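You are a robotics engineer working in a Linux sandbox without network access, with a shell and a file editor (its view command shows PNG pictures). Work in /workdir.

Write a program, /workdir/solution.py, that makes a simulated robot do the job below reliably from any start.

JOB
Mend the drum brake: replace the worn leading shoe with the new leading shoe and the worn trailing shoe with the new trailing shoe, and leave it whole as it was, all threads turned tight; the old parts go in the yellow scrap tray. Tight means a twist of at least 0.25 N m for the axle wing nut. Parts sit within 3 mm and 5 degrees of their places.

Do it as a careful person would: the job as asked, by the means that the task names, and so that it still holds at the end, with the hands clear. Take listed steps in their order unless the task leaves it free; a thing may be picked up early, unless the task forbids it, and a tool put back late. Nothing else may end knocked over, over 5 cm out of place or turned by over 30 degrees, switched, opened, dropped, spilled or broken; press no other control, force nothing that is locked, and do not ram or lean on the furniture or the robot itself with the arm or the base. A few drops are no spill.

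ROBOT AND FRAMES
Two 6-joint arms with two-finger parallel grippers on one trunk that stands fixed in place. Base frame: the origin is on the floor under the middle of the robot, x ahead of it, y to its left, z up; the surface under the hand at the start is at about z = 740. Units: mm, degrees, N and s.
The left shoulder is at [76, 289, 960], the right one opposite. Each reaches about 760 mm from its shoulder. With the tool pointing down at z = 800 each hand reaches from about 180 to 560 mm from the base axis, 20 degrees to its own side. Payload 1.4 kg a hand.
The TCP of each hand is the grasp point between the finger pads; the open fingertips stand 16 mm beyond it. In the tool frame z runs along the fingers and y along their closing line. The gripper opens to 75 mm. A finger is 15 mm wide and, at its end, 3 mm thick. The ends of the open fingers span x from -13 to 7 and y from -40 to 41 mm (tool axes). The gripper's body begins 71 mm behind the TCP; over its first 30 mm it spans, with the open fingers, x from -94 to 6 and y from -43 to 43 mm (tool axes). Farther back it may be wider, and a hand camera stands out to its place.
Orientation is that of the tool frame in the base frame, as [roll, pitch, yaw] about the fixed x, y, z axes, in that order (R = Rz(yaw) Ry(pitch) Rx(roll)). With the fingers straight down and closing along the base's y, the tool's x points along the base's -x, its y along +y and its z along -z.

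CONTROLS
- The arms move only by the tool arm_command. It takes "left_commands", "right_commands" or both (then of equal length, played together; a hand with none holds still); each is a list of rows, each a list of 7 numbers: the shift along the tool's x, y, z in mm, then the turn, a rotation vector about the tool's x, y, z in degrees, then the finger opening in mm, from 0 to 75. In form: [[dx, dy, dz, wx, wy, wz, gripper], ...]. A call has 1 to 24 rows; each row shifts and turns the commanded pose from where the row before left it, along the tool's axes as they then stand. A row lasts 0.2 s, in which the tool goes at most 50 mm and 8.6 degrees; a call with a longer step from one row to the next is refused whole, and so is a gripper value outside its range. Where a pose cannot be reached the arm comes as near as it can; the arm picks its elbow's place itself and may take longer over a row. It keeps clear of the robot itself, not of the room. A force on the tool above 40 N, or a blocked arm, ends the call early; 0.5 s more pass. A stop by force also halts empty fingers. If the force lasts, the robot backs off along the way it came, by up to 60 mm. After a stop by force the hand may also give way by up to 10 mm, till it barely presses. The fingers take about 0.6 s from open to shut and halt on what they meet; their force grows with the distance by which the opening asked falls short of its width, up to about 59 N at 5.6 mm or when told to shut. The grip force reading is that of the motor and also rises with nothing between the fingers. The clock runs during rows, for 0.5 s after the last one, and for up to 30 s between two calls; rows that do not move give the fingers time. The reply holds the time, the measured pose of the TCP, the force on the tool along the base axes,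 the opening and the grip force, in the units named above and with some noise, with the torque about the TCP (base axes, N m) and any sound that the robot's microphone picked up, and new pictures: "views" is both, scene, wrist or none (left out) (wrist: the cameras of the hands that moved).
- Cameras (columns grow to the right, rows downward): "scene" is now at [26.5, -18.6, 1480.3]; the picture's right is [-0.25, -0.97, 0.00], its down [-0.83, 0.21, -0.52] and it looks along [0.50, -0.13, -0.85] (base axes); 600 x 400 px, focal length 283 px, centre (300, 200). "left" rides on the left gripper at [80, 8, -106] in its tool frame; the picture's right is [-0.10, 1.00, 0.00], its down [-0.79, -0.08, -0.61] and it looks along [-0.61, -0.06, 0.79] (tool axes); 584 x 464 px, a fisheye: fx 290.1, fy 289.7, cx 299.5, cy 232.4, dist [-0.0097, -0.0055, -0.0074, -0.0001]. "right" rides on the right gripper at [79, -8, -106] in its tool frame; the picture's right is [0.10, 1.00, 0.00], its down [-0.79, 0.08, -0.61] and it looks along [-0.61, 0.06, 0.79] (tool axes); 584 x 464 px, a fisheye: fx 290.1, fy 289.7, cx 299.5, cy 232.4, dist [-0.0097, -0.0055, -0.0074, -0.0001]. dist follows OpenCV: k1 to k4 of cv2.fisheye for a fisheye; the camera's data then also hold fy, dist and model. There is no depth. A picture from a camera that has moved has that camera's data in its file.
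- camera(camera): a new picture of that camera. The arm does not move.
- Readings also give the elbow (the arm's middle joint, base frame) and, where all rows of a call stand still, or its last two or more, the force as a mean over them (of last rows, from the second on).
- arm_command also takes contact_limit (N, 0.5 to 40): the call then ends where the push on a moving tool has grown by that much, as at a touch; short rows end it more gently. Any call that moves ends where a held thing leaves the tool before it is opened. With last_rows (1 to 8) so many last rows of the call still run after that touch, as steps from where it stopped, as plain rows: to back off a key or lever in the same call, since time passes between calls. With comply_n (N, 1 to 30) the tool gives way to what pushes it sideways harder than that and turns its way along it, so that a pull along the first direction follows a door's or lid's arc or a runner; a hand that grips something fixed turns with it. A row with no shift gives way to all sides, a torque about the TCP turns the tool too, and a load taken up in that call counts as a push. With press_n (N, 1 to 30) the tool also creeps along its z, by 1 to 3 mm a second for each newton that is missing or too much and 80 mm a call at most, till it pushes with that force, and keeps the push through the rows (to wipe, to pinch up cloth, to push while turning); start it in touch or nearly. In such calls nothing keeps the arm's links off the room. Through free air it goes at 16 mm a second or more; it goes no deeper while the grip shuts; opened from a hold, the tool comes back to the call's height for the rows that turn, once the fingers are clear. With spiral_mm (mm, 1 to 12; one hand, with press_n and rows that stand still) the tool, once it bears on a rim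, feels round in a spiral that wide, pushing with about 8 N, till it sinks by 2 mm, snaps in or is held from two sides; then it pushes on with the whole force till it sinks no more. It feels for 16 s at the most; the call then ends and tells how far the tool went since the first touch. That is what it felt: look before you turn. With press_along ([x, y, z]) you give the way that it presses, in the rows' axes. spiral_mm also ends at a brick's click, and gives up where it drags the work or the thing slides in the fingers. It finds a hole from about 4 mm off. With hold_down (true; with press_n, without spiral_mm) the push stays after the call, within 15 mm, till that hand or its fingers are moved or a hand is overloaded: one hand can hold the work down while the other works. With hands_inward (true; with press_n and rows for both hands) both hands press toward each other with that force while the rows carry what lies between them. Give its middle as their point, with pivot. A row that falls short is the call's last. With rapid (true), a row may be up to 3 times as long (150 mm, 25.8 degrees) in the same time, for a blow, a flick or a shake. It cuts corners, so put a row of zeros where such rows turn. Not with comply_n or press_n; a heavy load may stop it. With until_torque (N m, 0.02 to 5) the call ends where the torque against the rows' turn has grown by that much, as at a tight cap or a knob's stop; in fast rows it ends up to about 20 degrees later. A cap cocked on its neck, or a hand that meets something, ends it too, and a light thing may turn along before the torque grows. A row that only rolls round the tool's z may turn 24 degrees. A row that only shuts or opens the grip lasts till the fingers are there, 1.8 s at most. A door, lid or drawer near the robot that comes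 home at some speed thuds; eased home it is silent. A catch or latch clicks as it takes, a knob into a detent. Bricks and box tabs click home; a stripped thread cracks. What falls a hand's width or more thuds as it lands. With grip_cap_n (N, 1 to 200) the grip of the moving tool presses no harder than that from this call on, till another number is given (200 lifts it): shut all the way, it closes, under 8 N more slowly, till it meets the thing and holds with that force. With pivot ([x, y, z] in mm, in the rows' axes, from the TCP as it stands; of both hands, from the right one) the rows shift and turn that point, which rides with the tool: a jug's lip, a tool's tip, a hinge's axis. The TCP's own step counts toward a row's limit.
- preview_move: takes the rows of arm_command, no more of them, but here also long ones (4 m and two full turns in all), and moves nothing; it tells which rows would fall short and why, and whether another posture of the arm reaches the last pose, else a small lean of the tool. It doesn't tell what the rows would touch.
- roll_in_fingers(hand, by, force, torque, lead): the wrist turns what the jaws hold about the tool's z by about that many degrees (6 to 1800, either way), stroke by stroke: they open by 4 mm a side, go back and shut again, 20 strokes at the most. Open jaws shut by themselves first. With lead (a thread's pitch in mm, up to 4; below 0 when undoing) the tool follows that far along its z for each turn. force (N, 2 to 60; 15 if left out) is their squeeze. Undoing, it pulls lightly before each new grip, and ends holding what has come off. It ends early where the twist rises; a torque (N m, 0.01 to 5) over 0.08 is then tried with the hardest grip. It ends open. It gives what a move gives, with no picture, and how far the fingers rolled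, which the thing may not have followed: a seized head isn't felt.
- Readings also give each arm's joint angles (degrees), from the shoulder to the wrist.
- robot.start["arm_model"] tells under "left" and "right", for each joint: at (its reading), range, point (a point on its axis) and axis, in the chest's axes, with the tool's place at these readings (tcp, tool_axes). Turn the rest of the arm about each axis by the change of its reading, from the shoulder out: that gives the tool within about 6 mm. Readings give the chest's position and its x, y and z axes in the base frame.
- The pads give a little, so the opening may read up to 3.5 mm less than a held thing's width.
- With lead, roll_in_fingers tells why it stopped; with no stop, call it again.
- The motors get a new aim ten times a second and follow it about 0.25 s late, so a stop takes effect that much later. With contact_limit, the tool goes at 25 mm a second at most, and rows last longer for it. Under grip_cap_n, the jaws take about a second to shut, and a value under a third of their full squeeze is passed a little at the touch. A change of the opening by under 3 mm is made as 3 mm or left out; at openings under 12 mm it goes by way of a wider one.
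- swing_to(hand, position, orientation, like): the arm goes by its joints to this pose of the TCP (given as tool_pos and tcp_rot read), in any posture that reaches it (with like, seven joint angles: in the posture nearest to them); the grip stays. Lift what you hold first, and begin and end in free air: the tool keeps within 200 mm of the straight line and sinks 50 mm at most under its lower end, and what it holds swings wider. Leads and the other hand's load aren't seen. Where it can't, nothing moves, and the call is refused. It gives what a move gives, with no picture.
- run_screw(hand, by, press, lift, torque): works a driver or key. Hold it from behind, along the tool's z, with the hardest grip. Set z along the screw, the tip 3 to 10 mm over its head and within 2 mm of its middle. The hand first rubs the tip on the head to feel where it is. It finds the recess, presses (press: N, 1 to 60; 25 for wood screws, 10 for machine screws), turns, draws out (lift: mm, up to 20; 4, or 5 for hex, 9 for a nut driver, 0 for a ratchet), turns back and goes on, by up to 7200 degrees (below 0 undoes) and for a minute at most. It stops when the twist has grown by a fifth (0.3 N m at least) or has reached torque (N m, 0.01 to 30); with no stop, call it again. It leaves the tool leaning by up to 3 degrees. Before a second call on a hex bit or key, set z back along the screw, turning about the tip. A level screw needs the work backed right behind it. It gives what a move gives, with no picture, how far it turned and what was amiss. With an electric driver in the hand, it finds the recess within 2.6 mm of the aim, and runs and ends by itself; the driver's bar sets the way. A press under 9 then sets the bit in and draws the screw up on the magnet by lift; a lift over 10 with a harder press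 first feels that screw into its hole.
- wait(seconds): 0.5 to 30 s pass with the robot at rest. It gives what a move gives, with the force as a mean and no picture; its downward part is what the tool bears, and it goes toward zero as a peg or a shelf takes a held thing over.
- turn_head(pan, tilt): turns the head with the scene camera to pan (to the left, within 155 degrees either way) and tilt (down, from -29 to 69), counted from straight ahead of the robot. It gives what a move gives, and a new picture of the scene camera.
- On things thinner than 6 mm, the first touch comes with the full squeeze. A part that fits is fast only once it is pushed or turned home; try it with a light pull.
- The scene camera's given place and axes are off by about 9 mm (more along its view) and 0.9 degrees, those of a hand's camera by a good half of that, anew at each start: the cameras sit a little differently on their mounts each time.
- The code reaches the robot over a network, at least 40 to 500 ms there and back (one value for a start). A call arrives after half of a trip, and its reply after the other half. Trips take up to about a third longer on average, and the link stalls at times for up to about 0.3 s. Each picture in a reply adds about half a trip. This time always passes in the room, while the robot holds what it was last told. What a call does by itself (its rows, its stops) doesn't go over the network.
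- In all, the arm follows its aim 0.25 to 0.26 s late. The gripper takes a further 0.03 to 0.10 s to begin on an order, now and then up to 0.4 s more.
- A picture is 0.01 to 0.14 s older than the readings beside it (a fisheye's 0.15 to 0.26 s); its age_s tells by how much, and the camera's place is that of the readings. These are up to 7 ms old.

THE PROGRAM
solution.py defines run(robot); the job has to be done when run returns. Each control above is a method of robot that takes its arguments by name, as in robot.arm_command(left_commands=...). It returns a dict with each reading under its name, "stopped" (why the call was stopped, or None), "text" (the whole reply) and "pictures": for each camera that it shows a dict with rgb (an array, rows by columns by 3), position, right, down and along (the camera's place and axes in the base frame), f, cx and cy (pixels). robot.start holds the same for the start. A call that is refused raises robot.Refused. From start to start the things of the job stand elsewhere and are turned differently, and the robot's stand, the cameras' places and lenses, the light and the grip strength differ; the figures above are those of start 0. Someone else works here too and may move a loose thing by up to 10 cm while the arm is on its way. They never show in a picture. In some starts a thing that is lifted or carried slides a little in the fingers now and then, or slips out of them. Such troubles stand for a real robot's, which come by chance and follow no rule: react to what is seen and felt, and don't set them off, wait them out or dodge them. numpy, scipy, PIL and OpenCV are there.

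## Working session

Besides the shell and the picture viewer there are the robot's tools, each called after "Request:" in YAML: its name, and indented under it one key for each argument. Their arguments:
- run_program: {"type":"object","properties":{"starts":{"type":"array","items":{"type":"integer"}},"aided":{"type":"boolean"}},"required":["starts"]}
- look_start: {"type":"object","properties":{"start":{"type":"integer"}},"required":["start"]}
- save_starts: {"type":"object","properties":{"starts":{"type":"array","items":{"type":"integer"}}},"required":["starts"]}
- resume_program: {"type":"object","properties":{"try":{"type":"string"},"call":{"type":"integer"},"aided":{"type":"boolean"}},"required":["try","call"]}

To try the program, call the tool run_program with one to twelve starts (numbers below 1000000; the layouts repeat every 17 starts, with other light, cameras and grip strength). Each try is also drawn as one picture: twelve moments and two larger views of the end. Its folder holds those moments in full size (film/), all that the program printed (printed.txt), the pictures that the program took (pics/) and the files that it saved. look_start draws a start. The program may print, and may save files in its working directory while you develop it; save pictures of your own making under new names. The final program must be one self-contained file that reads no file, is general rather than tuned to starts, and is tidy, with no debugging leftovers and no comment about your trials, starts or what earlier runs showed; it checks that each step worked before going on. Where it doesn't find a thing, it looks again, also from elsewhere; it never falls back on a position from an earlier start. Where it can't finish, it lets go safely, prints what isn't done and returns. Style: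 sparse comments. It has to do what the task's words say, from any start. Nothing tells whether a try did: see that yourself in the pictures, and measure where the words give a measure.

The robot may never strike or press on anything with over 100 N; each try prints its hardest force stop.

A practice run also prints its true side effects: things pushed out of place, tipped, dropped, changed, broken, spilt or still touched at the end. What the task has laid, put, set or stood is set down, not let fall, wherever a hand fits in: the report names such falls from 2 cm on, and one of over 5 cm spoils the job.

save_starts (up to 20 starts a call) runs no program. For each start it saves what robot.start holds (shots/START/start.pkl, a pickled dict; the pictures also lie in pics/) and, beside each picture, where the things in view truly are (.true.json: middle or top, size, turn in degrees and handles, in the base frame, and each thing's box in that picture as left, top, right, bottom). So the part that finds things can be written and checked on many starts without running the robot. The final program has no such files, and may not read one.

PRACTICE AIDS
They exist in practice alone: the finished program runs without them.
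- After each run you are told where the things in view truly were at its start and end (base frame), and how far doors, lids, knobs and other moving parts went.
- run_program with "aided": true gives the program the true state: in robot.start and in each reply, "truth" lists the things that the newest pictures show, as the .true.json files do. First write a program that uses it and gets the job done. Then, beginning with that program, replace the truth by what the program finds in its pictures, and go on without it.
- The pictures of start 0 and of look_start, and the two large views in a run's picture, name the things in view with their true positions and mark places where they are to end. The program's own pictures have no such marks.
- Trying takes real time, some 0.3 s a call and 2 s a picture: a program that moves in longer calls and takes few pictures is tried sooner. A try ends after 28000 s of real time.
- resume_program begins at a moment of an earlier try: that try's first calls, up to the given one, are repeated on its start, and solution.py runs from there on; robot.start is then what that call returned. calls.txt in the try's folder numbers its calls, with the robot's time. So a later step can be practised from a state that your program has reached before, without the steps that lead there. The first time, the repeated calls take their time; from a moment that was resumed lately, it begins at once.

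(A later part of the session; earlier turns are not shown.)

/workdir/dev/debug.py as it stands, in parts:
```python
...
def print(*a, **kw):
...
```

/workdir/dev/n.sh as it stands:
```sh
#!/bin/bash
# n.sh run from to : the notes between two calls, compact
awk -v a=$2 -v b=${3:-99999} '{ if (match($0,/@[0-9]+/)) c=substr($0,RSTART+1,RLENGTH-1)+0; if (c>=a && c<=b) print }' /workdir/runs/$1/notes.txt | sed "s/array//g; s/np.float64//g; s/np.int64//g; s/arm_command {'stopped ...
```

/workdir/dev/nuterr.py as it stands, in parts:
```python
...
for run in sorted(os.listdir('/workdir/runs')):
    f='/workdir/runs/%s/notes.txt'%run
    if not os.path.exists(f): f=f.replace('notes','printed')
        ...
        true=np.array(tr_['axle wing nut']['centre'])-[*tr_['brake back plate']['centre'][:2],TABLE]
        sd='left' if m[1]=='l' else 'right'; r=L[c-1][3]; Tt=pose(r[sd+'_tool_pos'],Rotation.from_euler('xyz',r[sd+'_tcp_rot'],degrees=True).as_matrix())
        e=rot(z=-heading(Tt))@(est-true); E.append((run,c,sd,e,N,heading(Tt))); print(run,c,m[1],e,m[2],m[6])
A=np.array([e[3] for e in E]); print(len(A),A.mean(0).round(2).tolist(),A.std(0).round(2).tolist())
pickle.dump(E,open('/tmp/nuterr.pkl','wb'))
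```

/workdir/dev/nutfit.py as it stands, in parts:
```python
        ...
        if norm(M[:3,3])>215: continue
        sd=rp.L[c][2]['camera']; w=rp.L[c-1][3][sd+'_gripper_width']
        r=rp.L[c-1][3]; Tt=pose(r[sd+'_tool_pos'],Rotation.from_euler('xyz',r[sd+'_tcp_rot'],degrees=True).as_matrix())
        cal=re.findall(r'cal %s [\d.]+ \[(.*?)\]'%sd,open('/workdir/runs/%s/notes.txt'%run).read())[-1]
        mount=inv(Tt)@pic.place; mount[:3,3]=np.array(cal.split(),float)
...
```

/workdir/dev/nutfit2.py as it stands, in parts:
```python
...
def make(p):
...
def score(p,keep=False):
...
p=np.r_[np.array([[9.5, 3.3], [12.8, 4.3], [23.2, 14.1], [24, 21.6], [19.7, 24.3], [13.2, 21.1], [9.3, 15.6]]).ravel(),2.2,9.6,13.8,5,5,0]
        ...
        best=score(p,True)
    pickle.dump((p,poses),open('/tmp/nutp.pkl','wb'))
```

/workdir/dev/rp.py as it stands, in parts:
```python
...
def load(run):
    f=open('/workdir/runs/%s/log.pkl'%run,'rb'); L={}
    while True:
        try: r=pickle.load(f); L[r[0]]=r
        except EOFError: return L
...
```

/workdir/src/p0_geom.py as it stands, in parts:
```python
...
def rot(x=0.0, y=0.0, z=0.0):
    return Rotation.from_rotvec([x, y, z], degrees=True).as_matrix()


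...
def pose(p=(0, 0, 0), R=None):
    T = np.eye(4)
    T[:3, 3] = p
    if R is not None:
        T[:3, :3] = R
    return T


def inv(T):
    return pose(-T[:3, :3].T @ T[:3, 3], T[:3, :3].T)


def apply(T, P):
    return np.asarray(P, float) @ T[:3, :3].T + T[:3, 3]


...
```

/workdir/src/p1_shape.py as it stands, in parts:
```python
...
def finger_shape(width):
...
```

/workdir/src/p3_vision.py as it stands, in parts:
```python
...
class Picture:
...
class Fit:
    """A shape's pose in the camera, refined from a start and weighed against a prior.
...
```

```bash
cd /workdir && cat > /tmp/t.py <<'EOF'
__name__='x'
exec(open('/workdir/dev/nutfit2.py').read())
p0=p.copy(); p1,poses1=pickle.load(open('/tmp/nutp.pkl','rb'))
a=p0.copy(); a[:6]=[9.5,1.6,14.3,4.3,23.9,14.1]; a[18]=5.3
b=a.copy(); b[6:12]=[24.1,21.5,19.9,24.4,13.7,21.6]
C=pickle.load(open('/tmp/nutc.pkl','rb')); C=[(Picture(c[0]),*c[1:]) for c in C]
import re
E=[e for e in pickle.load(open('/tmp/nuterr.pkl','rb')) if abs(e[3][0])<6]; O=[]
for (run,c,sd,*_),(pic,*_) in zip(E,C):
    L=load(run); f='/workdir/runs/%s/notes.txt'%run
    txt=open(f if os.path.exists(f) else f.replace('notes','printed')).read()
    r=L[c-1][3]; Tt=pose(r[sd+'_tool_pos'],Rotation.from_euler('xyz',r[sd+'_tcp_rot'],degrees=True).as_matrix())
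    mount=inv(Tt)@pic.place; mount[:3,3]=np.array(re.findall(r'cal %s [\d.]+ \[(.*?)\]'%sd,txt)[-1].split(),float)
    O.append([(finger_shape(r[sd+'_gripper_width']),inv(mount))])
def ev(q,name):
    sh=make(q); D=[]
    for (pic,M0,yaw,e),o in zip(C,O):
        M=M0
        for _ in range(3): ft=Fit([pic],sh,M,M,np.diag([4,4,4,25,25,25]),o); M=ft.pose
        D.append([*(e+rot(z=yaw)@(apply(inv(M0)@M,[0,0,12])-[0,0,12])),ft.support])
    print(name,np.round(np.mean(D,0),2).tolist(),np.round(np.std(D,0),2).tolist())
for q,n in ((p0,'old'),(a,'a'),(b,'b')):
    poses[:]=poses1; ev(q,n); score(q,True); score(q,True)
EOF
python3 /tmp/t.py | cut -c1-110
```

```text
old [1.13, -0.07, -0.45, 0.7] [1.38, 0.6, 1.22, 0.06]
score 0.6030 [np.float64(0.68), np.float64(0.79), np.float64(0.705)] [9.5, 3.3, 12.8, 4.3, 23.2, 14.1, 24.0, 2
score 0.6064 [np.float64(0.684), np.float64(0.792), np.float64(0.708)] [9.5, 3.3, 12.8, 4.3, 23.2, 14.1, 24.0,
a [1.56, -0.1, -0.73, 0.68] [1.43, 0.65, 1.2, 0.05]
score 0.6231 [np.float64(0.737), np.float64(0.775), np.float64(0.691)] [9.5, 1.6, 14.3, 4.3, 23.9, 14.1, 24.0,
score 0.6236 [np.float64(0.738), np.float64(0.767), np.float64(0.688)] [9.5, 1.6, 14.3, 4.3, 23.9, 14.1, 24.0,
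b [1.68, -0.11, -0.81, 0.69] [1.35, 0.66, 1.17, 0.05]
score 0.6273 [np.float64(0.744), np.float64(0.777), np.float64(0.702)] [9.5, 1.6, 14.3, 4.3, 23.9, 14.1, 24.1,
score 0.6274 [np.float64(0.743), np.float64(0.772), np.float64(0.695)] [9.5, 1.6, 14.3, 4.3, 23.9, 14.1, 24.1,
```

```bash
cd /workdir && for r in runs/02[1-9]_* runs/03[0-5]_*; do f=$r/notes.txt; [ -f $f ] || f=$r/printed.txt; grep -h " MISS " $f | sed "s/ sh .* at/ at/; s/^ *[0-9]* //; s|^|${r:5} |; s/\] \[.*@/] @/; s/_start/:/; s/  */ /g"; done | grep -v "brake" | cut -c1-90 | column -c 200
```

```text
bash: column: command not found
```

```bash
cd /workdir && W=200 dev/n.sh 037_start311 313 600 | grep -v "^ fits\| brake \|meas\| seat\| held \| see " | head -60; W=200 dev/n.sh 037_start315 654 830 | grep -v "^ fits\| brake \|meas\| seat\| held " | head -70
```

```text
 INJECT new leading shoe-in [492.8 53.1 164.4] @313
 MISHAP injected @314
 truth new leading shoe [486.0, 150.0, 759.0] yaw 98.0 tilt 153 [738.0, 779.0]
 stray 72 6 154 39 -21 20.3 to 180 @330
 MISHAP the new leading shoe did not lie right @346
 place 180 [263. -129.4 748.8] 21 -76 @348
 truth new leading shoe [268.0, -124.0, 749.0] yaw 40.0 tilt 180 [740.0, 758.0]
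 stray 30 6 179 15 -2 20.3 to 180 @361
 MISHAP the new leading shoe did not lie right @373
 place 180 [483.9 250.8 757.8] 15 63 @375
 truth new leading shoe [483.0, 258.0, 758.0] yaw 105.0 tilt 180 [749.0, 767.0]
 stray 87 6 180 35 14 20.3 to 180 @388
 MISHAP the new leading shoe did not lie right @403
 place 180 [484.1 251.1 757.8] 35 -17 @405
 truth new leading shoe [485.0, 257.0, 758.0] yaw 75.0 tilt 180 [749.0, 767.0]
 stray 72 6 180 20 -64 20.3 to 180 @418
 MISHAP the new leading shoe did not lie right @430
 place 180 [484.3 250. 757.8] 20 54 @432
 truth new leading shoe [483.0, 257.0, 758.0] yaw -164.0 tilt 180 [749.0, 767.0]
 stray 120 6 180 30 -101 20.3 to 90 @445
 MISHAP the new leading shoe did not lie right @459
 place 90 [484.7 251.1 774.4] 80 -19 @461
 101 l MISS new leading shoe sup 0.31 d [0.5 -0.3 -0.1 -0.6 4.1 0.1] at [484.5 250.7 8. ] [-61.3 80.7 -80.2] @472
 truth new leading shoe [502.0, 246.0, 758.0] yaw -22.0 tilt 180 [749.0, 767.0]
 stray 106 6 180 30 -88 20.3 to 90 @482
 MISHAP the new leading shoe did not lie right @497
 place 90 [263.3 -130.4 765.4] 78 -139 @499
 110 l MISS new leading shoe sup 0.30 d [-3.1 4.9 -3.5 -0.4 -2.1 -2.5] at [263. -130. -1.] [-45.3 -97.7 97.7] @510
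 truth new leading shoe [268.0, -129.0, 764.0] yaw -52.0 tilt 90 [736.0, 791.0]
 stray 13 6 178 5 12 20.3 to 180 @521
 MISHAP the new leading shoe did not lie right @539
 place 180 [263.5 -130.4 748.8] 6 44 @541
 truth new leading shoe [268.0, -124.0, 749.0] yaw -93.0 tilt 180 [740.0, 758.0]
 stray 47 6 179 46 43 20.3 to 90 @554
 MISHAP the new leading shoe did not lie right @573
 place 90 [484. 250.6 774.4] 54 -93 @575
 truth new leading shoe [401.0, 129.0, 760.0] yaw -4.0 tilt 6 [746.0, 773.0]
 truth new leading shoe [399.0, 129.0, 756.0] yaw -14.0 tilt 18 [739.0, 773.0]
 INJECT nut-in [454.9 91.2 150.4] @654
 MISHAP injected @655
 163 l see nut sup 0.66 d [0.8 -0.9 0. -0. 0. -0.2] at [314.6 150.3 9.9] [-24.4 -104.1 87.9] @668
 truth axle wing nut [296.0, 144.0, 750.0] yaw -43.0 tilt 90 [733.0, 766.0]
 stray 15 6 92 3 -44 26 to 90 @668
 164 l see nut sup 0.80 d [-0.6 1.6 0.4 0.6 0.2 0.7] at [315.1 150. 9.8] [-25. -103.7 88.9] @672
 165 l see nut sup 0.74 d [-0.7 0.2 0.2 0.3 0.1 0.4] at [315.3 149.7 9.7] [-25.4 -103.4 89.4] @675
 MISHAP the nut did not lie right @684
 place 90 [345.1 229.5 749.6] 18 77 @686
 169 l MISS nut sup 0.54 d [1. -0.7 -0.9 0.4 -2.5 -1.7] at [333.3 232.4 9.6] [-62.2 79.4 -79.4] @697
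 170 l see nut sup 0.81 d [-0.3 2.2 1. 0.7 -0.2 -0.3] at [333.1 233.8 9.4] [-74.6 71.9 -89.5] @704
 truth axle wing nut [333.0, 233.0, 749.0] yaw 76.0 tilt 90 [734.0, 765.0]
 stray 20 6 89 33 -13 59.5 to 8 @704
 171 l see nut sup 0.85 d [1.5 -2. -4.7 -0.6 0.5 -1.2] at [333.8 234.4 9.5] [-74.2 71.4 -91. ] @708
 172 l see nut sup 0.66 d [0.7 -1.7 -1.8 -0.2 -0. -0.3] at [333.1 234.5 9.5] [-75. 71.8 -91. ] @711
 MISHAP the nut did not lie right @719
 place 8 [343. 230. 753.4] 53 -88 @721
 truth axle wing nut [332.0, 348.0, 750.0] yaw -29.0 tilt 90 [733.0, 766.0]
 175 l see nut sup 0.85 d [0.2 0.1 0. 1.5 -0.4 0.2] at [340.6 337. 9.2] [-88.5 8.7 -37.8] @735
 truth axle wing nut [332.0, 348.0, 750.0] yaw -29.0 tilt 90 [733.0, 766.0]
 stray 16 6 87 36 60 59.5 to 4 @735
 176 l see nut sup 0.66 d [-1.2 -0.8 -2.5 -1.5 0.2 0.4] at [340.9 336.5 9.2] [-89.7 9. -38. ] @740
 177 l see nut sup 0.69 d [-0.7 -1.2 -0.8 -0.1 -0.1 -0.3] at [340.5 336.5 9.2] [-90.1 8.9 -37.8] @743
 178 l see nut sup 0.79 d [0.3 4. 1.4 0.7 0.1 -0.6] at [331.7 305.4 9.2] [-36.5 91. -82.9] @756
 MISHAP the grip on the nut is wrong @756
 stray 19 6 87 35 -30 59.5 to 4 @759
 179 l MISS nut sup 0.58 d [0.7 -1. -2.8 -0.5 0.4 -1.1] at [331.7 305.4 9.2] [-36.5 91. -82.9] @763
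 180 l see nut sup 0.71 d [0.2 2.1 0.7 0.6 -0.1 0.8] at [332. 305.4 9.3] [-34.4 91.9 -79.4] @770
 MISHAP the nut was not where it had been @770
 stray 15 6 88 22 -30 59.5 to 24 @773
 181 l see nut sup 0.67 d [0.7 -1.5 -3.4 -0.1 0.2 -1.5] at [332.3 305.5 9.4] [-35.1 91. -80.4] @776
 182 l see nut sup 0.71 d [0.2 0.9 -0.2 -0.5 0.2 -0.2] at [332.4 305.5 9.3] [-35.4 91.5 -80.3] @779
 183 l see nut sup 0.75 d [0.2 0.4 0.1 0.5 -0.3 1.3] at [347.1 287.9 9.4] [-51.9 79.8 -65.3] @794
 MISHAP the grip on the nut is wrong @794
 stray 21 6 88 36 -8 59.5 to 4 @797
 184 l MISS nut sup 0.57 d [-2. -0.9 -3.7 0.3 0.2 0.5] at [347.1 287.9 9.4] [-51.9 79.8 -65.3] @801
 185 l see nut sup 0.84 d [0.2 0.8 0.3 0.2 -0. 0.2] at [347.3 287.7 9.1] [-52.4 80. -66.1] @808
 MISHAP the nut was not where it had been @808
 stray 17 6 89 20 -9 59.5 to 24 @811
 186 l see nut sup 0.82 d [-3.4 -5.7 -3.3 -0.4 -0.1 -0. ] at [347.3 287.6 9.1] [-52.7 80.1 -65.9] @814
 187 l see nut sup 0.75 d [1.3 0.1 -1.9 -0.1 0.1 0.7] at [346.8 287.5 9.1] [-52.9 80.9 -65.4] @817
 MISHAP the nut did not lie right @825
 place 24 [343. 230. 755.] 52 -93 @827
```

```bash
cd /workdir; ls; wc -l src/*; cat dev/build.sh; cat dev/ed.py; cat src/p0_geom.py src/p1_shape.py src/p2_models.py
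```

```text
dev
pics
runs
shots
solution.py
src
start0
  179 src/p0_geom.py
  157 src/p1_shape.py
  135 src/p2_models.py
  230 src/p3_vision.py
  276 src/p4_robot.py
  733 src/p5_task.py
 1710 total
#!/bin/bash
# build.sh [experiment file]
cd /workdir; cat src/p[0-9]*.py > solution.py
if [ -n "$1" ]; then cat dev/debug.py "$1" >> solution.py; fi
python3 -c "import ast;ast.parse(open('/workdir/solution.py').read())"
def sub(path, old, new, n=1):
    s=open(path).read()
    assert s.count(old)==n, (path, old, s.count(old))
    open(path,'w').write(s.replace(old,new))
def cut(path, a, b, new):
    s=open(path).read()
    i=s.index(a); j=s.index(b,i)
    open(path,'w').write(s[:i]+new+s[j:])
G,S,M,V,R,T=['/workdir/src/'+f for f in ('p0_geom.py','p1_shape.py','p2_models.py','p3_vision.py','p4_robot.py','p5_task.py')]
D='/workdir/dev/debug.py'
"""Change the shoes of a drum brake with two soft arms, guided by models fitted in the hand cameras."""
import random
from contextlib import suppress
from functools import cached_property, lru_cache, partial
from itertools import chain, islice, product

import cv2
import numpy as np
from scipy.spatial import ConvexHull
from scipy.spatial.transform import Rotation

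TABLE = 740.0
DOWN = np.diag([-1.0, 1.0, -1.0])


class Trouble(Exception):
    """The job cannot go on."""


class Mishap(Exception):
    """A step went wrong and may be tried again."""


class Blocked(Mishap):
    """Something is in the way."""


# ---------------------------------------------------------------- geometry

def rot(x=0.0, y=0.0, z=0.0):
    return Rotation.from_rotvec([x, y, z], degrees=True).as_matrix()


def rotvec(R):
    return Rotation.from_matrix(R).as_rotvec(degrees=True)


def pose(p=(0, 0, 0), R=None):
    T = np.eye(4)
    T[:3, 3] = p
    if R is not None:
        T[:3, :3] = R
    return T


def inv(T):
    return pose(-T[:3, :3].T @ T[:3, 3], T[:3, :3].T)


def apply(T, P):
    return np.asarray(P, float) @ T[:3, :3].T + T[:3, 3]


def shifted(T, d):
    return pose(T[:3, 3] + d, T[:3, :3])


def raised(T, dz):
    return shifted(T, [0, 0, dz])


def nudged(T, x):
    """T moved by a shift and a rotation vector, both in its own axes."""
    return T @ pose(x[:3], rot(*x[3:]))


def between(A, B):
    D = inv(A) @ B
    return np.r_[D[:3, 3], rotvec(D[:3, :3])]


def blend(A, B, t):
    return pose(A[:3, 3] + t * (B[:3, 3] - A[:3, 3]), A[:3, :3] @ rot(*t * rotvec(A[:3, :3].T @ B[:3, :3])))


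def stages(A, B, step, turn):
    way = between(A, B)
    n = int(max(1, np.ceil(norm(way[:3]) / step), np.ceil(norm(way[3:]) / turn)))
    return [blend(A, B, i / n) for i in range(1, n + 1)]


def turned(T, R, point):
    return pose(point + R @ (T[:3, 3] - point), R @ T[:3, :3])


def norm(v):
    return np.linalg.norm(v, axis=-1)


def unit(v):
    return v / (norm(v) + 1e-9)


def wrap(a, period=360):
    return (a + period / 2) % period - period / 2


def polar(r, a):
    a = np.radians(a)
    return np.stack([r * np.cos(a), r * np.sin(a)], -1)


def bearing(v):
    return np.degrees(np.arctan2(v[1], v[0]))


def yaw_of(T):
    return np.degrees(np.arctan2(T[1, 0] - T[0, 1], T[0, 0] + T[1, 1]))


def tilt_of(T):
    return np.degrees(np.arccos(np.clip(T[2, 2], -1, 1)))


def tool(p, yaw, lean=0.0):
    """Fingers down, then leant away from the camera, which looks along the yaw."""
    return pose(p, rot(z=yaw) @ rot(y=-lean) @ DOWN)


def pinch(point, yaw, lean, back):
    """The tool with the low corner of its fingertips level with a point, and some way behind it."""
    return tool(np.subtract(point, [*polar(back, yaw), 0]), yaw, lean) @ pose([-6.1, 0, -16])


def pinches(frame, width, leans, depth=7):
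    """Grasps from either side round the y axis of a frame, each with its width."""
    return [(frame @ tool([0, 0, 0], yaw, lean) @ pose([0.7, 0, depth - 16]), width) for lean in leans for yaw in (0, 180)]


def heading(T):
    return wrap(bearing(T[:3, 1]) - 90)


# ---------------------------------------------------------------- arm kinematics

SHOULDER, UPPER, FORE, LINK = 20.0, 264.0, 252.3, 74.1
WRIST, LENS = np.array([44.0, 0.0, 166.3]), np.array([80.0, 0.0, -106.0])
GUARDED = np.array([[0, 0, 0], LENS, [-44, 0, -100], -WRIST])
DECK = np.array([[226, 850], [194, 875], [245, 905], [225, 905]])  # x or z that each must pass to clear the robot
STIFFNESS = np.array([75.0, 75, 75, 14, 14, 14])  # N m per radian
DRAG = np.array([0.2, 0.42, 0.27, 0.3, 0.3, 0.22])  # degrees by which friction holds each joint back


def arm_pose(base, q):
    """q: bearing, bends of the shoulder, elbow and wrist, swing and roll."""
    slopes = np.cumsum(q[1:4])
    out, up = np.array([UPPER, FORE, LINK]) @ polar(1, slopes)[:, ::-1]
    R = rot(z=q[0]) @ rot(y=slopes[2]) @ rot(x=q[4]) @ rot(z=-q[5])
    return pose(base + [*polar(SHOULDER + out, q[0]), up] + R @ WRIST, R)


def arm_angles(base, T):
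    w = T[:3, 3] - T[:3, :3] @ WRIST - base
    az = bearing(w)
    R = rot(z=-az) @ T[:3, :3]
    link = bearing([R[2, 2], R[0, 2]]) % 360
    swing = -np.degrees(np.arcsin(np.clip(R[1, 2], -1, 1)))
    roll = -bearing((rot(x=-swing) @ rot(y=-link) @ R)[:, 0])
    v = np.array([w[2], norm(w[:2]) - SHOULDER]) - polar(LINK, link)
    span = norm(v)
    bend = [np.degrees(np.arccos(np.clip((a * a + span * span - b * b) / (2 * a * span), -1, 1)))
            for a, b in ((UPPER, FORE), (FORE, UPPER))]
    return np.array([az, bearing(v) - bend[0], sum(bend), link - bearing(v) - bend[1], swing, roll]), span


def arm_slack(base, T):
    """How far a pose is from the arm's limits, in millimetres or degrees."""
    q, span = arm_angles(base, T)
    return min(UPPER + FORE - span, span - 150, 88 - abs(q[3] - 13.8), 80 - abs(q[4]), 118 - abs(q[5]),
               *(apply(T, GUARDED)[:, ::2] - DECK).max(1))


def arm_yield(base, q, force, point):
    """By how many degrees the joints must aim ahead to exert a force at a point of the tool."""
    at = apply(arm_pose(base, q), point)
    work = np.array([(apply(arm_pose(base, q + 0.01 * e), point) - at) @ force for e in np.eye(6)])
    return np.degrees(work / 1000 / np.radians(0.01) / STIFFNESS)


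# ---------------------------------------------------------------- shapes

SKIP, ANY, LIGHT, DARK, BLUE, WARM, RED, DOT = range(8)


def along(P, step, *tags):
    P = np.asarray(P, float)
    s = np.r_[0, np.cumsum(norm(np.diff(P, axis=0)))]
    n = max(2, int(s[-1] / step))
    at = (np.arange(n) + 0.5) * s[-1] / n
    i = np.searchsorted(s, at) - 1
    T = (P[i + 1] - P[i]) / (s[i + 1] - s[i])[:, None]
    return np.c_[P[i] + T * (at - s[i])[:, None], T, np.tile(tags, (n, 1))]


class Shape:
    """Edges to look for and convex solids that may hide them.

    Outlines run anticlockwise; the kind of an edge tells how its inside differs from its outside.
    """

    two_faced = False  # whether it looks from below as it does from above

    def __init__(self, *parts):
        self.edges, self.tubes, self.solids = [], [], []
        for part in parts:
            self.edges += part.edges
            self.tubes += part.tubes
            self.solids += part.solids

    def moved(self, T):
        """A copy that is shifted, and turned about z or mirrored."""
        copy, R = Shape(), T[:3, :3]
        copy.edges, copy.tubes = ([np.c_[apply(T, E[:, :3]), E[:, 3:6] @ R.T * np.linalg.det(R), E[:, 6:]] for E in part]
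                                  for part in (self.edges, self.tubes))
        for planes, circle in self.solids:
            normals = planes[:, :3] @ R.T
            copy.solids.append((np.c_[normals, planes[:, 3] + normals @ T[:3, 3]],
                                None if circle is None else np.r_[apply(T, [*circle[:2], 0])[:2], circle[2]]))
        return copy

    def curve(self, P, front, back=None, step=2.5):
        self.edges.append(along(P, step, front, front if back is None else back))

    def tube(self, P, r, kind, step=2.0):
        self.tubes.append(along(P, step, r, kind))

    def line(self, a, b, front, back=None, cut=1.0, step=2.5):
        a, b = np.asarray(a, float), np.asarray(b, float)
        d = (b - a) / norm(b - a) * cut
        self.curve([a + d, b - d], front, back, step)

    def arc(self, c, r, z, front, back=None, span=(0, 360), step=2.5):
        self.curve(np.c_[c + polar(r, np.linspace(*span, 121)), np.full(121, z)], front, back, step)

    def outline(self, corners, z, front, back=None, cut=1.0, step=2.5):
        for a, b in zip(corners, np.roll(corners, -1, 0)):
            self.line([*a, z], [*b, z], front, back, cut, step)

    def dots(self, P):
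        for t in ([1, 0, 0], [0, 1, 0]):
            self.edges.append(np.c_[P, np.tile([*t, DOT, DOT], (len(P), 1))])

    def cylinder(self, c, r, z0, z1, side=SKIP):
        self.solids.append((np.array([[0, 0, 1, z1], [0, 0, -1, -z0]], float), np.r_[c, r]))
        if side:
            self.tube([[*c, z0 + 1], [*c, z1 - 1]], r, side)

    def block(self, P):
        planes = np.unique(np.round(ConvexHull(P).equations, 4), axis=0)
        self.solids.append((planes * [1, 1, 1, -1], None))

    def prism(self, corners, z0, z1):
        self.block([[*c, z] for c in corners for z in (z0, z1)])

    def band(self, r0, r1, span, z0, z1, pieces):
        cuts = np.linspace(*span, pieces + 1)
        for a, b in zip(cuts, cuts[1:]):
            inner = r0 / np.cos(np.radians(b - a) / 2)
            self.prism([polar(inner, a), polar(inner, b), *polar(r1, np.linspace(a, b, 3))], z0, z1)

    def seen_from(self, eye):
        if self.two_faced and eye[2] < 0:
            P, T, kind = self.seen_from(eye * [1, 1, -1])
            return P * [1, 1, -1], T * [-1, -1, 1], kind
        E = np.vstack([np.zeros((0, 8))] + self.edges)
        facing = (np.cross(E[:, 3:6], [0, 0, 1]) * (eye - E[:, :3])).sum(1) > 0
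        out = [np.c_[E[:, :6], np.where(facing, E[:, 6], E[:, 7])]]
        for tube in self.tubes:
            P, T, r = tube[:, :3], tube[:, 3:6], tube[:, 6:7]
            aside = np.cross(T, eye - P)
            sine = np.minimum(r / norm(aside)[:, None], 1)
            aside /= norm(aside)[:, None]
            for s in (1, -1):
                rim = P + r * (s * aside * np.sqrt(1 - sine ** 2) + np.cross(aside, T) * sine)
                out.append(np.c_[rim, s * T, tube[:, 7]])
        E = np.vstack(out)
        E = E[(E[:, 6] != SKIP) & ~self.hides(E[:, :3], eye, -0.4)]
        return E[:, :3], E[:, 3:6], E[:, 6].astype(int)

    def hides(self, P, eye, grow):
        d = eye - P
        hidden = np.zeros(len(P), bool)
        for planes, circle in self.solids:
            rate = d @ planes[:, :3].T + 1e-9
            t = (planes[:, 3] + grow - P @ planes[:, :3].T) / rate
            lo, hi = np.where(rate < 0, t, 0).max(1), np.where(rate > 0, t, 1).min(1)
            if circle is not None:
                o = P[:, :2] - circle[:2]
                a, b = (d[:, :2] ** 2).sum(1) + 1e-9, (o * d[:, :2]).sum(1)
                root = np.sqrt(np.maximum(b * b - a * ((o * o).sum(1) - (circle[2] + grow) ** 2), 0))
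                lo, hi = np.maximum(lo, (-b - root) / a), np.minimum(hi, (-b + root) / a)
            hidden |= hi > np.maximum(lo, 0)
        return hidden

    def distance(self, P):
        """Roughly how near the points come to the solids; below zero inside."""
        least = np.inf
        for planes, circle in self.solids:
            gap = (P @ planes[:, :3].T - planes[:, 3]).max(1)
            if circle is not None:
                gap = np.maximum(gap, norm(P[:, :2] - circle[:2]) - circle[2])
            least = min(least, gap.min())
        return least

    @cached_property
    def points(self):
        return np.vstack(self.edges or self.tubes)[:, :3]

    def middle(self, T):
        return apply(T, (self.points.min(0) + self.points.max(0)) / 2)

    def bottom(self, T):
        return apply(T, self.points)[:, 2].min()


def rectangle(x0, x1, y0, y1):
    return np.array([[x0, y0], [x1, y0], [x1, y1], [x0, y1]], float)


def finger_shape(width):
    shape = Shape()
    for s in (1, -1):
        def at(x, y, z):
            return [x, s * (width / 2 + y), z]
        rim = [at(-47.4, 0, -44.4), at(-7.5, 0, 15.4), at(6.1, 0, 16), at(6.1, 2.65, 16),
               at(6, 7.5, -10.8), at(6.5, 21.1, -44.4)]
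        for a, b in zip(rim, rim[1:]):
            length = norm(np.subtract(a, b))
            shape.line(*((b, a) if s > 0 else (a, b)), DARK, cut=max(0.8, 0.12 * length), step=min(2, length / 9))
        shape.block(rim[1:5] + [at(-7.5, 2.65, 15.4), at(6, 0, -10.8), at(-25, 0, -10.8), at(-25, 6, -10.8)])
        shape.block([at(6, 0, -10.8), at(6, 7.5, -10.8), at(-25, 0, -10.8), at(-25, 6, -10.8)]
                    + [at(x, y, -71) for x in (7, -66) for y in (0, 33)])
    shape.prism(rectangle(-94, 7, -60, 60), -130, -62)
    return shape


@lru_cache
def hand_points(width):
    """Points on the fingers, and a little outside the gripper's body and its camera."""
    rungs = [(z, *(np.interp(z, (-44, -11, 16), ends) for ends in ((-49, -26, -7.5), (23, 8, 2.7))))
             for z in (16, 13, 10, 6, 1, -5, -12, -20, -28, -36, -44, -54)]
    fingers = [[x, s * (width / 2 + y), z] for z, far, thick in rungs
               for x, y, s in product(np.linspace(far, 6, 4), (0, thick), (1, -1))]
    body = [*product(np.linspace(-101, 12, 11), np.linspace(-50, 50, 10), [-64]),
            *product((-101, -60, -25, 12), (-50, -16, 16, 50), (-85, -105, -150, -195))]
    return np.vstack([fingers, body, LENS + list(product((-20, 20), (-28, 0, 28), (-20, 20)))])


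# The brake's frame lies on the table under the axle, with the label toward -x.
DRUM_Z, SHOE_Z, SPRING_Z, NUT_Z, AXLE_TOP = 37.0, 45.0, 49.6, 97.0, 116.0
PITCH, THREAD = 1.5, 9.0
EYE, HOLE = np.array([36.0, 9.45]), np.array([-15.3, 30.8])
LOOP = np.array([[21.3, 0], [19.8, 8], [15.9, 14.8], [7, 20.5], [0, 21.8], [-8, 24.5], HOLE])


def base_shape():
    shape = Shape()
    shape.outline(rectangle(-75, 75, -80, 80), 12.2, SKIP, BLUE, cut=9, step=4)
    shape.outline(rectangle(-75, 75, -80, 80), 3, BLUE, SKIP, cut=9, step=4)
    shape.outline(rectangle(-72.9, -59, -42.7, 42.7), 12.4, WARM)
    shape.prism(rectangle(-75, 75, -80, 80), 3, 12.2)
    shape.arc((0, 0), 60.1, 30.8, WARM, SKIP, step=4)
    shape.cylinder((0, 0), 60, 31, 35)
    shape.cylinder((0, 0), 5, 95, AXLE_TOP)
    return shape


def plate_shape():
    shape = base_shape()
    shape.arc((0, 0), 60.1, 35.8, ANY, LIGHT, step=4)
    shape.cylinder((0, 0), 5, 50, 95, ANY)
    return shape


def shoe_shape(side, new):
    """A shoe about the axle, eye toward +x, on the left for side 1."""
    shape, dark = Shape(), ANY if new else DARK
    shape.arc((0, 0), 43.9, 8.8, ANY, span=(22, 161))
    shape.arc((0, 0), 43.9, 2.4, SKIP, ANY, span=(32, 158))
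    shape.arc((0, 0), 26.7, 2.4, ANY, span=(32, 152))
    shape.arc((0, 0), 26.7, -2.4, SKIP, ANY, span=(32, 152))
    shape.arc((0, 0), 48, 8.8, BLUE if new else ANY, span=(34, 148))
    for span in ((21, 33), (149, 163)):
        shape.arc((0, 0), 48, 8.8, ANY, dark, span=span)
        shape.arc((0, 0), 48, -8.8, dark, SKIP, span=span)
    shape.arc((0, 0), 51.8, 7.9, ANY, span=(35, 147))
    shape.arc((0, 0), 51.8, -7.9, dark, SKIP, span=(35, 147))
    for r, a in ((51.8, 34), (51.8, 148), (48, 20), (48, 164), (48, 148)):
        shape.line([*polar(r, a), -8], [*polar(r, a), 8], ANY)
    shape.arc(EYE, 8.5, 8.6, ANY, step=2)
    shape.arc(EYE, 4.05, 8.6, ANY, step=1.5)
    shape.cylinder(EYE, 8.5, -8.6, 8.6, ANY)
    shape.arc(HOLE, 2.05, 2.4, DARK, step=1.2)
    pad = rectangle(-42.9, -29, 4.2, 11.8)
    shape.outline(pad, 8.7, ANY, step=2)
    shape.prism(pad, -8.7, 8.7)
    for corner in pad[:2]:
        shape.line([*corner, -8.7], [*corner, 8.7], ANY)
    shape.band(43.9, 48, (20, 164), -8.8, 8.8, 10)
    shape.band(47, 51.8, (34, 148), -7.9, 7.9, 8)
    shape.band(26.7, 45, (20, 164), -2.4, 2.4, 6)
    shape = shape.moved(np.diag([1, side, 1, 1]))
    shape.two_faced = True
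    return shape


def spring_shape():
    shape = Shape()
    loop = np.vstack([LOOP[:0:-1] * [1, -1], LOOP])
    shape.tube(np.c_[loop, np.zeros(len(loop))], 1.7, RED)
    for end in loop[[0, -1]]:
        shape.tube([[*end, -8.5], [*end, -1]], 1.6, RED, 1)
    return shape


def drum_shape():
    shape = Shape()
    shape.arc((0, 0), 64, 24.2, SKIP, LIGHT)
    shape.arc((0, 0), 27, 56.4, LIGHT, SKIP)
    shape.arc((0, 0), 57, 0, SKIP, step=10)
    shape.cylinder((0, 0), 57, 0, 23)
    shape.cylinder((0, 0), 64, 21, 23.8)
    shape.cylinder((0, 0), 19, 28, 50, ANY)
    shape.cylinder((0, 0), 27, 50.5, 56.4)
    for r, z in ((60.7, 23.8), (23.4, 56.5)):
        shape.dots(np.c_[polar(r, np.arange(10, 360, 20)), np.full(18, z)])
    return shape


def nut_shape():
    shape = Shape()
    shape.cylinder((0, 0), 9.6, 0, 13.8, ANY)
    shape.arc((0, 0), 9.6, 13.8, ANY, step=2)
    shape.arc((0, 0), 9.6, 0, SKIP, ANY, step=2)
    shape.arc((0, 0), 5, 13.8, DARK, step=1.5)
    shape.arc((0, 0), 5, 0, ANY, step=1.5)
    wing = np.array([[9.5, 3.3], [12.8, 4.3], [23.2, 14.1], [24, 21.6], [19.7, 24.3], [13.2, 21.1], [9.3, 15.6]])
    for s in (1, -1):
        shape.block([[s * r, y, z] for r, z in wing for y in (-2.2, 2.2)])
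        for y in (-2.2, 2.2):
            for a, b in zip(wing, wing[1:]):
                shape.line([s * a[0], y, a[1]], [s * b[0], y, b[1]], ANY, cut=0.6, step=1.5)
        for r, z in wing[2:5]:
            shape.line([s * r, -2.2, z], [s * r, 2.2, z], ANY, cut=0.6, step=1.3)
    return shape


def box_shape(x, y, height):
    shape, corners = Shape(), rectangle(-x, x, -y, y)
    shape.outline(corners, height, SKIP, WARM, cut=12, step=5)
    shape.outline(corners, 1, WARM, SKIP, cut=12, step=5)
    return shape


def tray_shape():
    shape = box_shape(77.5, 97.5, 35)
    shape.prism(rectangle(-66, 66, -86, 86), -9, 4)
    for s in (1, -1):
        shape.prism(s * rectangle(65.5, 77.5, -97.5, 97.5), 0, 35)
        shape.prism(s * rectangle(-77.5, 77.5, 85.5, 97.5), 0, 35)
    return shape


def board_shape():
    shape = box_shape(150, 150, 9)
    shape.prism(rectangle(-150, 150, -150, 150), 0, 9)
    shape.prism(rectangle(-82, -42, 48, 106), 0, 19)
    shape.cylinder((66, -76), 4, 0, 19)
    return shape
```

```bash
cd /workdir; cat src/p3_vision.py
```

```text
# ---------------------------------------------------------------- pictures

SURE = 0.6  # the part of its edges that must be found before a thing counts as seen
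SLIDE = 70  # pixels by which a guess can be off


class Picture:
    def __init__(self, data, plain=False):
        """A plain picture shows no print or pattern on strongly coloured things."""
        self.data, self.rgb = data, data['rgb']
        u, _, vt = np.linalg.svd(np.array([data['right'], data['down'], data['along']], float).T)
        self.place = pose(data['position'], u @ vt)
        self.f = np.array([data['f'], data.get('fy', data['f'])])
        self.centre = np.array([data['cx'], data['cy']])
        self.dist = np.r_[np.asarray(data['dist'])[::-1], 1] if 'dist' in data else None
        soft = cv2.GaussianBlur(self.rgb.astype(np.float32), (0, 0), 0.7)
        log = 100 * np.log(soft + 25)
        colour = cv2.GaussianBlur(log[..., :1] - log[..., :0:-1], (0, 0), 0.6) * [0.8, 1.2]
        grey = soft.mean(2)
        self.channels = np.dstack([100 * np.sqrt(grey / np.percentile(grey, 75) + 0.1) * 1.6, colour]).astype(np.float32)
        light, warm = self.channels[..., 0], self.channels[..., 1]
        if plain:
            neutral = np.median(warm)
            np.clip(warm, neutral - 35, neutral + 35, out=warm)
            light += (np.median(light) - light) * np.clip((abs(warm - neutral) - 23) / 12, 0, 1)
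        self.spots = cv2.GaussianBlur(light, (0, 0), 2.6) - cv2.GaussianBlur(light, (0, 0), 0.9)
        self.slopes = [cv2.GaussianBlur(cv2.Sobel(self.channels, cv2.CV_32F, *o) / 8, (0, 0), 1) for o in ((1, 0), (0, 1))]
        self.maps = {}

    def evidence(self, kind, sector):
        """How much each pixel looks like an edge of a kind and a direction, with a margin to slide into."""
        if (kind, sector) not in self.maps:
            c, s = polar(1, sector * 22.5).astype(np.float32)
            dx, dy = self.slopes
            g = self.spots if kind == DOT else contrast(c * dx + s * dy, kind) - abs(contrast(c * dy - s * dx, kind))
            g = cv2.dilate(np.clip(g, 0, 4).astype(np.float32), np.ones((3, 3)))
            self.maps[kind, sector] = np.pad(np.round(60 * cv2.GaussianBlur(g, (0, 0), 1)).astype(np.uint8), SLIDE)
        return self.maps[kind, sector]

    def project(self, Q):
        r = norm(Q[..., :2]) + 1e-9
        angle = np.arctan2(r, Q[..., 2])
        out = np.tan(np.minimum(angle, 1.5)) if self.dist is None else angle * np.polyval(self.dist, angle ** 2)
        return Q[..., :2] * (out / r)[..., None] * self.f + self.centre

    def ray(self, uv):
        m = (uv - self.centre) / self.f
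        r = norm(m) + 1e-9
        angle = np.arctan(r)
        for _ in range(0 if self.dist is None else 10):
            angle = r / np.polyval(self.dist, angle ** 2)
        return np.concatenate([m * (np.sin(angle) / r)[..., None], np.cos(angle)[..., None]], -1)

    def shows(self, uv, margin=4):
        inside = ((uv > margin) & (uv < np.array(self.rgb.shape[1::-1]) - 1 - margin)).all(-1)
        return inside if self.dist is None else inside & (norm(uv - self.centre) < 295)

    def edges(self, shape, M, others=()):
        """The shape's edge points in view, with their pixels and inward normals; M is its pose in the camera."""
        P, T, kind = shape.seen_from(inv(M)[:3, 3])
        Q = apply(M, P)
        uv = self.project(Q)
        ok = self.shows(uv)
        for other, N in others:
            ok &= ~other.hides(apply(inv(N), Q), inv(N)[:3, 3], 1.0)
        t = self.project(apply(M, P + 0.1 * T)) - uv
        n = t[:, ::-1] * [1, -1] / (norm(t)[:, None] + 1e-12)
        return P[ok], kind[ok], uv[ok], n[ok]

    def sample(self, image, uv):
        uv = uv.astype(np.float32)
        return cv2.remap(image, uv[..., 0], uv[..., 1], cv2.INTER_LINEAR, borderMode=cv2.BORDER_REPLICATE)

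    def match(self, kind, uv, n, reach):
        """For each point the distance along its normal to the best edge of its kind, and that edge's strength."""
        t = np.arange(-reach - 1, reach + 1.1, 0.5)
        line = uv[:, None] + n[:, None] * t[:, None]
        across = n[:, None, ::-1] * [1, -1]
        profile = sum(self.sample(self.channels, line + k * across) for k in (-1, 0, 1)) / 3
        g = contrast(profile[:, 2:] - profile[:, :-2], kind[:, None])
        t = t[2:-2]
        peak = (g[:, 1:-1] >= g[:, :-2]) & (g[:, 1:-1] > g[:, 2:]) & (g[:, 1:-1] > 0)
        k = (peak * np.sqrt(abs(g[:, 1:-1])) * np.exp(-(t / reach) ** 2)).argmax(1)
        i = np.arange(len(k))
        offset = t[k] + 0.5 * vertex(g[i, k], g[i, k + 1], g[i, k + 2])
        strength = g[i, k + 1] * peak[i, k]
        dot = np.flatnonzero(kind == DOT)
        if len(dot):
            t = np.arange(-np.ceil(reach) - 1, reach + 1.1)
            grid = np.stack(np.meshgrid(t, t), -1).reshape(-1, 2)
            g = self.sample(self.spots, np.round(uv[dot])[:, None] + grid)
            k = np.where(abs(grid).max(1) < t[-1], g, -99).argmax(1)
            i = np.arange(len(k))
            fine = np.stack([vertex(g[i, k - s], g[i, k], g[i, k + s]) for s in (1, len(t))], 1)
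            offset[dot] = ((np.round(uv[dot]) + grid[k] + fine - uv[dot]) * n[dot]).sum(1)
            strength[dot] = g[i, k] * (abs(fine).max(1) <= 0.5)
        return offset, strength


def vertex(a, b, c):
    return np.clip(0.5 * (a - c) / np.minimum(a - 2 * b + c, -1e-6), -1, 1)


def apart(uv):
    """Leaves one of the points that fall on the same place in a picture."""
    return np.unique(np.round(uv / 2) @ [1, 1000], return_index=True)[1]


def contrast(step, kind):
    light, warm, red = np.moveaxis(step, -1, 0)
    return np.select([kind == k for k in (ANY, LIGHT, DARK, BLUE, WARM, RED)],
                     [np.hypot(light, warm), light, -light, -warm, warm, red], 0)


class Fit:
    """A shape's pose in the camera, refined from a start and weighed against a prior.

    Support is the part of its edges that is found, merit the same for the direction in which least is found,
    and share the part that is in view.
    """

    def __init__(self, pics, shape, start, prior, spread, others=(), reaches=(6, 4, 3, 2, 2)):
        M, weight = start, np.linalg.inv(spread)
        self.pose, self.info, self.support, self.merit, self.share = M, np.zeros((6, 6)), 0.0, 0.0, 0.0
        for reach in reaches:
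            P, kind, uv, n = pics[0].edges(shape, M, others)
            if len(P) < 20:
                return
            offset, strength = np.hstack([pic.match(kind, uv, n, reach) for pic in pics])
            P, uv, n = (np.tile(a, (len(pics), 1)) for a in (P, uv, n))
            trust = np.clip((strength - 1) / 5, 0, 1)

            def miss(N):
                return ((pics[0].project(apply(N, P)) - uv) * n).sum(1) - offset

            for _ in range(3):
                r = miss(M)
                J = np.array([miss(nudged(M, 0.01 * e)) - r for e in np.eye(6)]).T / 0.01
                w = trust / (1 + (r / (0.3 * reach)) ** 2) ** 2
                self.info = J.T @ (J * w[:, None])
                M = nudged(M, -np.linalg.solve(self.info + weight, J.T @ (w * r) + weight @ between(prior, M)))
        self.pose, self.share = M, len(P) / len(shape.seen_from(inv(M)[:3, 3])[0])
        found, i = (strength > 1.8) & (abs(miss(M)) < 0.9), apart(uv)
        facing = (n[i] @ polar(1, np.arange(0, 180, 30)).T) ** 4
        self.support, self.merit = found.mean(), (found[i] @ facing / (facing.sum(0) + 1)).min()


def scan(pic, shape, starts, radius, others=(), keep=3, least=20):
    """The best of the given poses, each slid across the picture by up to radius pixels."""
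    found, radius = [], int(radius)
    for M in starts:
        P, kind, uv, n = pic.edges(shape, M, others)
        if len(P) < least:
            continue
        score = np.zeros((radius + 1, radius + 1), np.float32)
        picked = np.unique(np.linspace(0, len(P) - 1, 250).astype(int))
        sector = np.round(np.arctan2(n[:, 1], n[:, 0]) * 8 / np.pi).astype(int) % 16 * (kind < DOT)
        for i in picked[apart(uv[picked])]:
            x, y = np.round(uv[i]).astype(int) + SLIDE - radius
            score += pic.evidence(kind[i], sector[i])[y:y + 2 * radius + 1:2, x:x + 2 * radius + 1:2]
        y, x = np.unravel_index(score.argmax(), score.shape)
        a, b = pic.ray(uv.mean(0)), pic.ray(uv.mean(0) + [2 * x - radius, 2 * y - radius])
        found.append((score[y, x] / max(len(picked), 40), pose(R=rot(*np.degrees(np.cross(a, b)))) @ M))
    return [M for _, M in sorted(found, key=lambda f: -f[0])[:keep]]


def variants(M, turns=(0,), depths=(1,)):
    return [pose(M[:3, 3] * d, M[:3, :3] @ rot(z=a)) for a in turns for d in depths]


def best_fit(pic, shape, prior, spread, others, radius, tries):
    starts = [prior] + scan(pic, shape, tries, radius, others)
    return max((Fit([pic], shape, M, prior, spread, others) for M in starts), key=lambda f: f.support)


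def propped_fit(pic, shape, fit, others):
    """A better fit, if there is one, for a thing that leans on something."""
    best, spread = fit, np.diag([400, 400, 400, 225, 225, 225])
    for _ in range(2 * (fit.support < 0.85)):
        middle = shape.middle(best.pose)
        tries = [shifted(turned(best.pose, rot(*a), middle), middle * d)
                 for a in product((-12, 0, 12), repeat=3) for d in (-0.08, -0.04, 0, 0.04)]
        best = max(best, best_fit(pic, shape, best.pose, spread, others, 8, tries), key=lambda f: f.support)
    return best if best.support > fit.support + 0.07 else fit


def search(pic, camera, thing, areas, turns, rests, others=(), loose=False, guesses=()):
    """Where a thing may lie, the likeliest first; each area is a point on a level surface and a reach from it."""
    eye, origin, shape = inv(camera), camera[:3, 3], thing.shape
    pic, spread = Picture(pic.data, loose), np.diag([100, 100, 100, 25, 25, 64])

    def lying(p, yaw=0):
        return eye @ pose(p, rot(z=yaw))

    def polish(M, rest=np.eye(4)):
        tries = [N @ rest for N in variants(M, range(-15, 16, 3), (0.97, 1, 1.03))]
        return best_fit(pic, shape, M @ rest, spread, others, 8, tries)

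    def doubt(fit):
        T = camera @ fit.pose
        askew = min(7, *(tilt_of(T @ inv(rest)) for rest in thing.rests)) if shape.bottom(T) < TABLE + 22 else 7
        return 0.03 * askew * loose - fit.support - fit.merit

    def distinct(fits):
        fits = sorted((fit for fit in fits if fit.share > (0.8 if loose else 0.5)), key=doubt)
        rays = [unit(shape.middle(fit.pose)) for fit in fits]
        return [fit for i, fit in enumerate(fits) if all(norm(rays[i] - ray) > 0.07 for ray in rays[:i])][:5]

    fits = [polish(eye @ T) for T in guesses]
    for (centre, reach), rest in product(areas, rests):
        step = 55 * norm(origin - centre) / pic.f[0]
        axis = np.linspace(-reach, reach, 2 * int(np.ceil(2 * reach / step)) + 1)[1::2]
        places = [p for p in centre + list(product(axis, axis, [0])) if pic.shows(pic.project(apply(eye, p)))]
        full = len(shape.seen_from(inv(lying(centre) @ rest)[:3, 3])[0])
        hints = []
        for M in scan(pic, shape, [lying(p, a) @ rest for p in places for a in turns], 40, others, 60, 0.4 * full):
            T = camera @ M @ inv(rest)
            p = origin + (T[:3, 3] - origin) * (centre[2] - origin[2]) / (T[2, 3] - origin[2])
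            if len(hints) < 8 and all(norm(p - q) > 15 or abs(wrap(yaw_of(T) - a)) > 25 for q, a in hints):
                hints.append((p, yaw_of(T)))
                fits.append(polish(lying(*hints[-1]), rest))
    fits = distinct(fits)
    if thing.twin is not None:
        fits += [polish(fit.pose @ thing.twin) for fit in fits]
    if loose:
        fits = [propped_fit(pic, shape, fit, others) for fit in fits if fit.support > 0.3]
    note('fits', [(round(float(f.support), 2), round(float(f.merit), 2), shape.middle(camera @ f.pose).round(), round(tilt_of(camera @ f.pose))) for f in distinct(fits)])
    return [camera @ fit.pose for fit in distinct(fits) if fit.support > SURE and fit.merit > 0.5 * loose]
```

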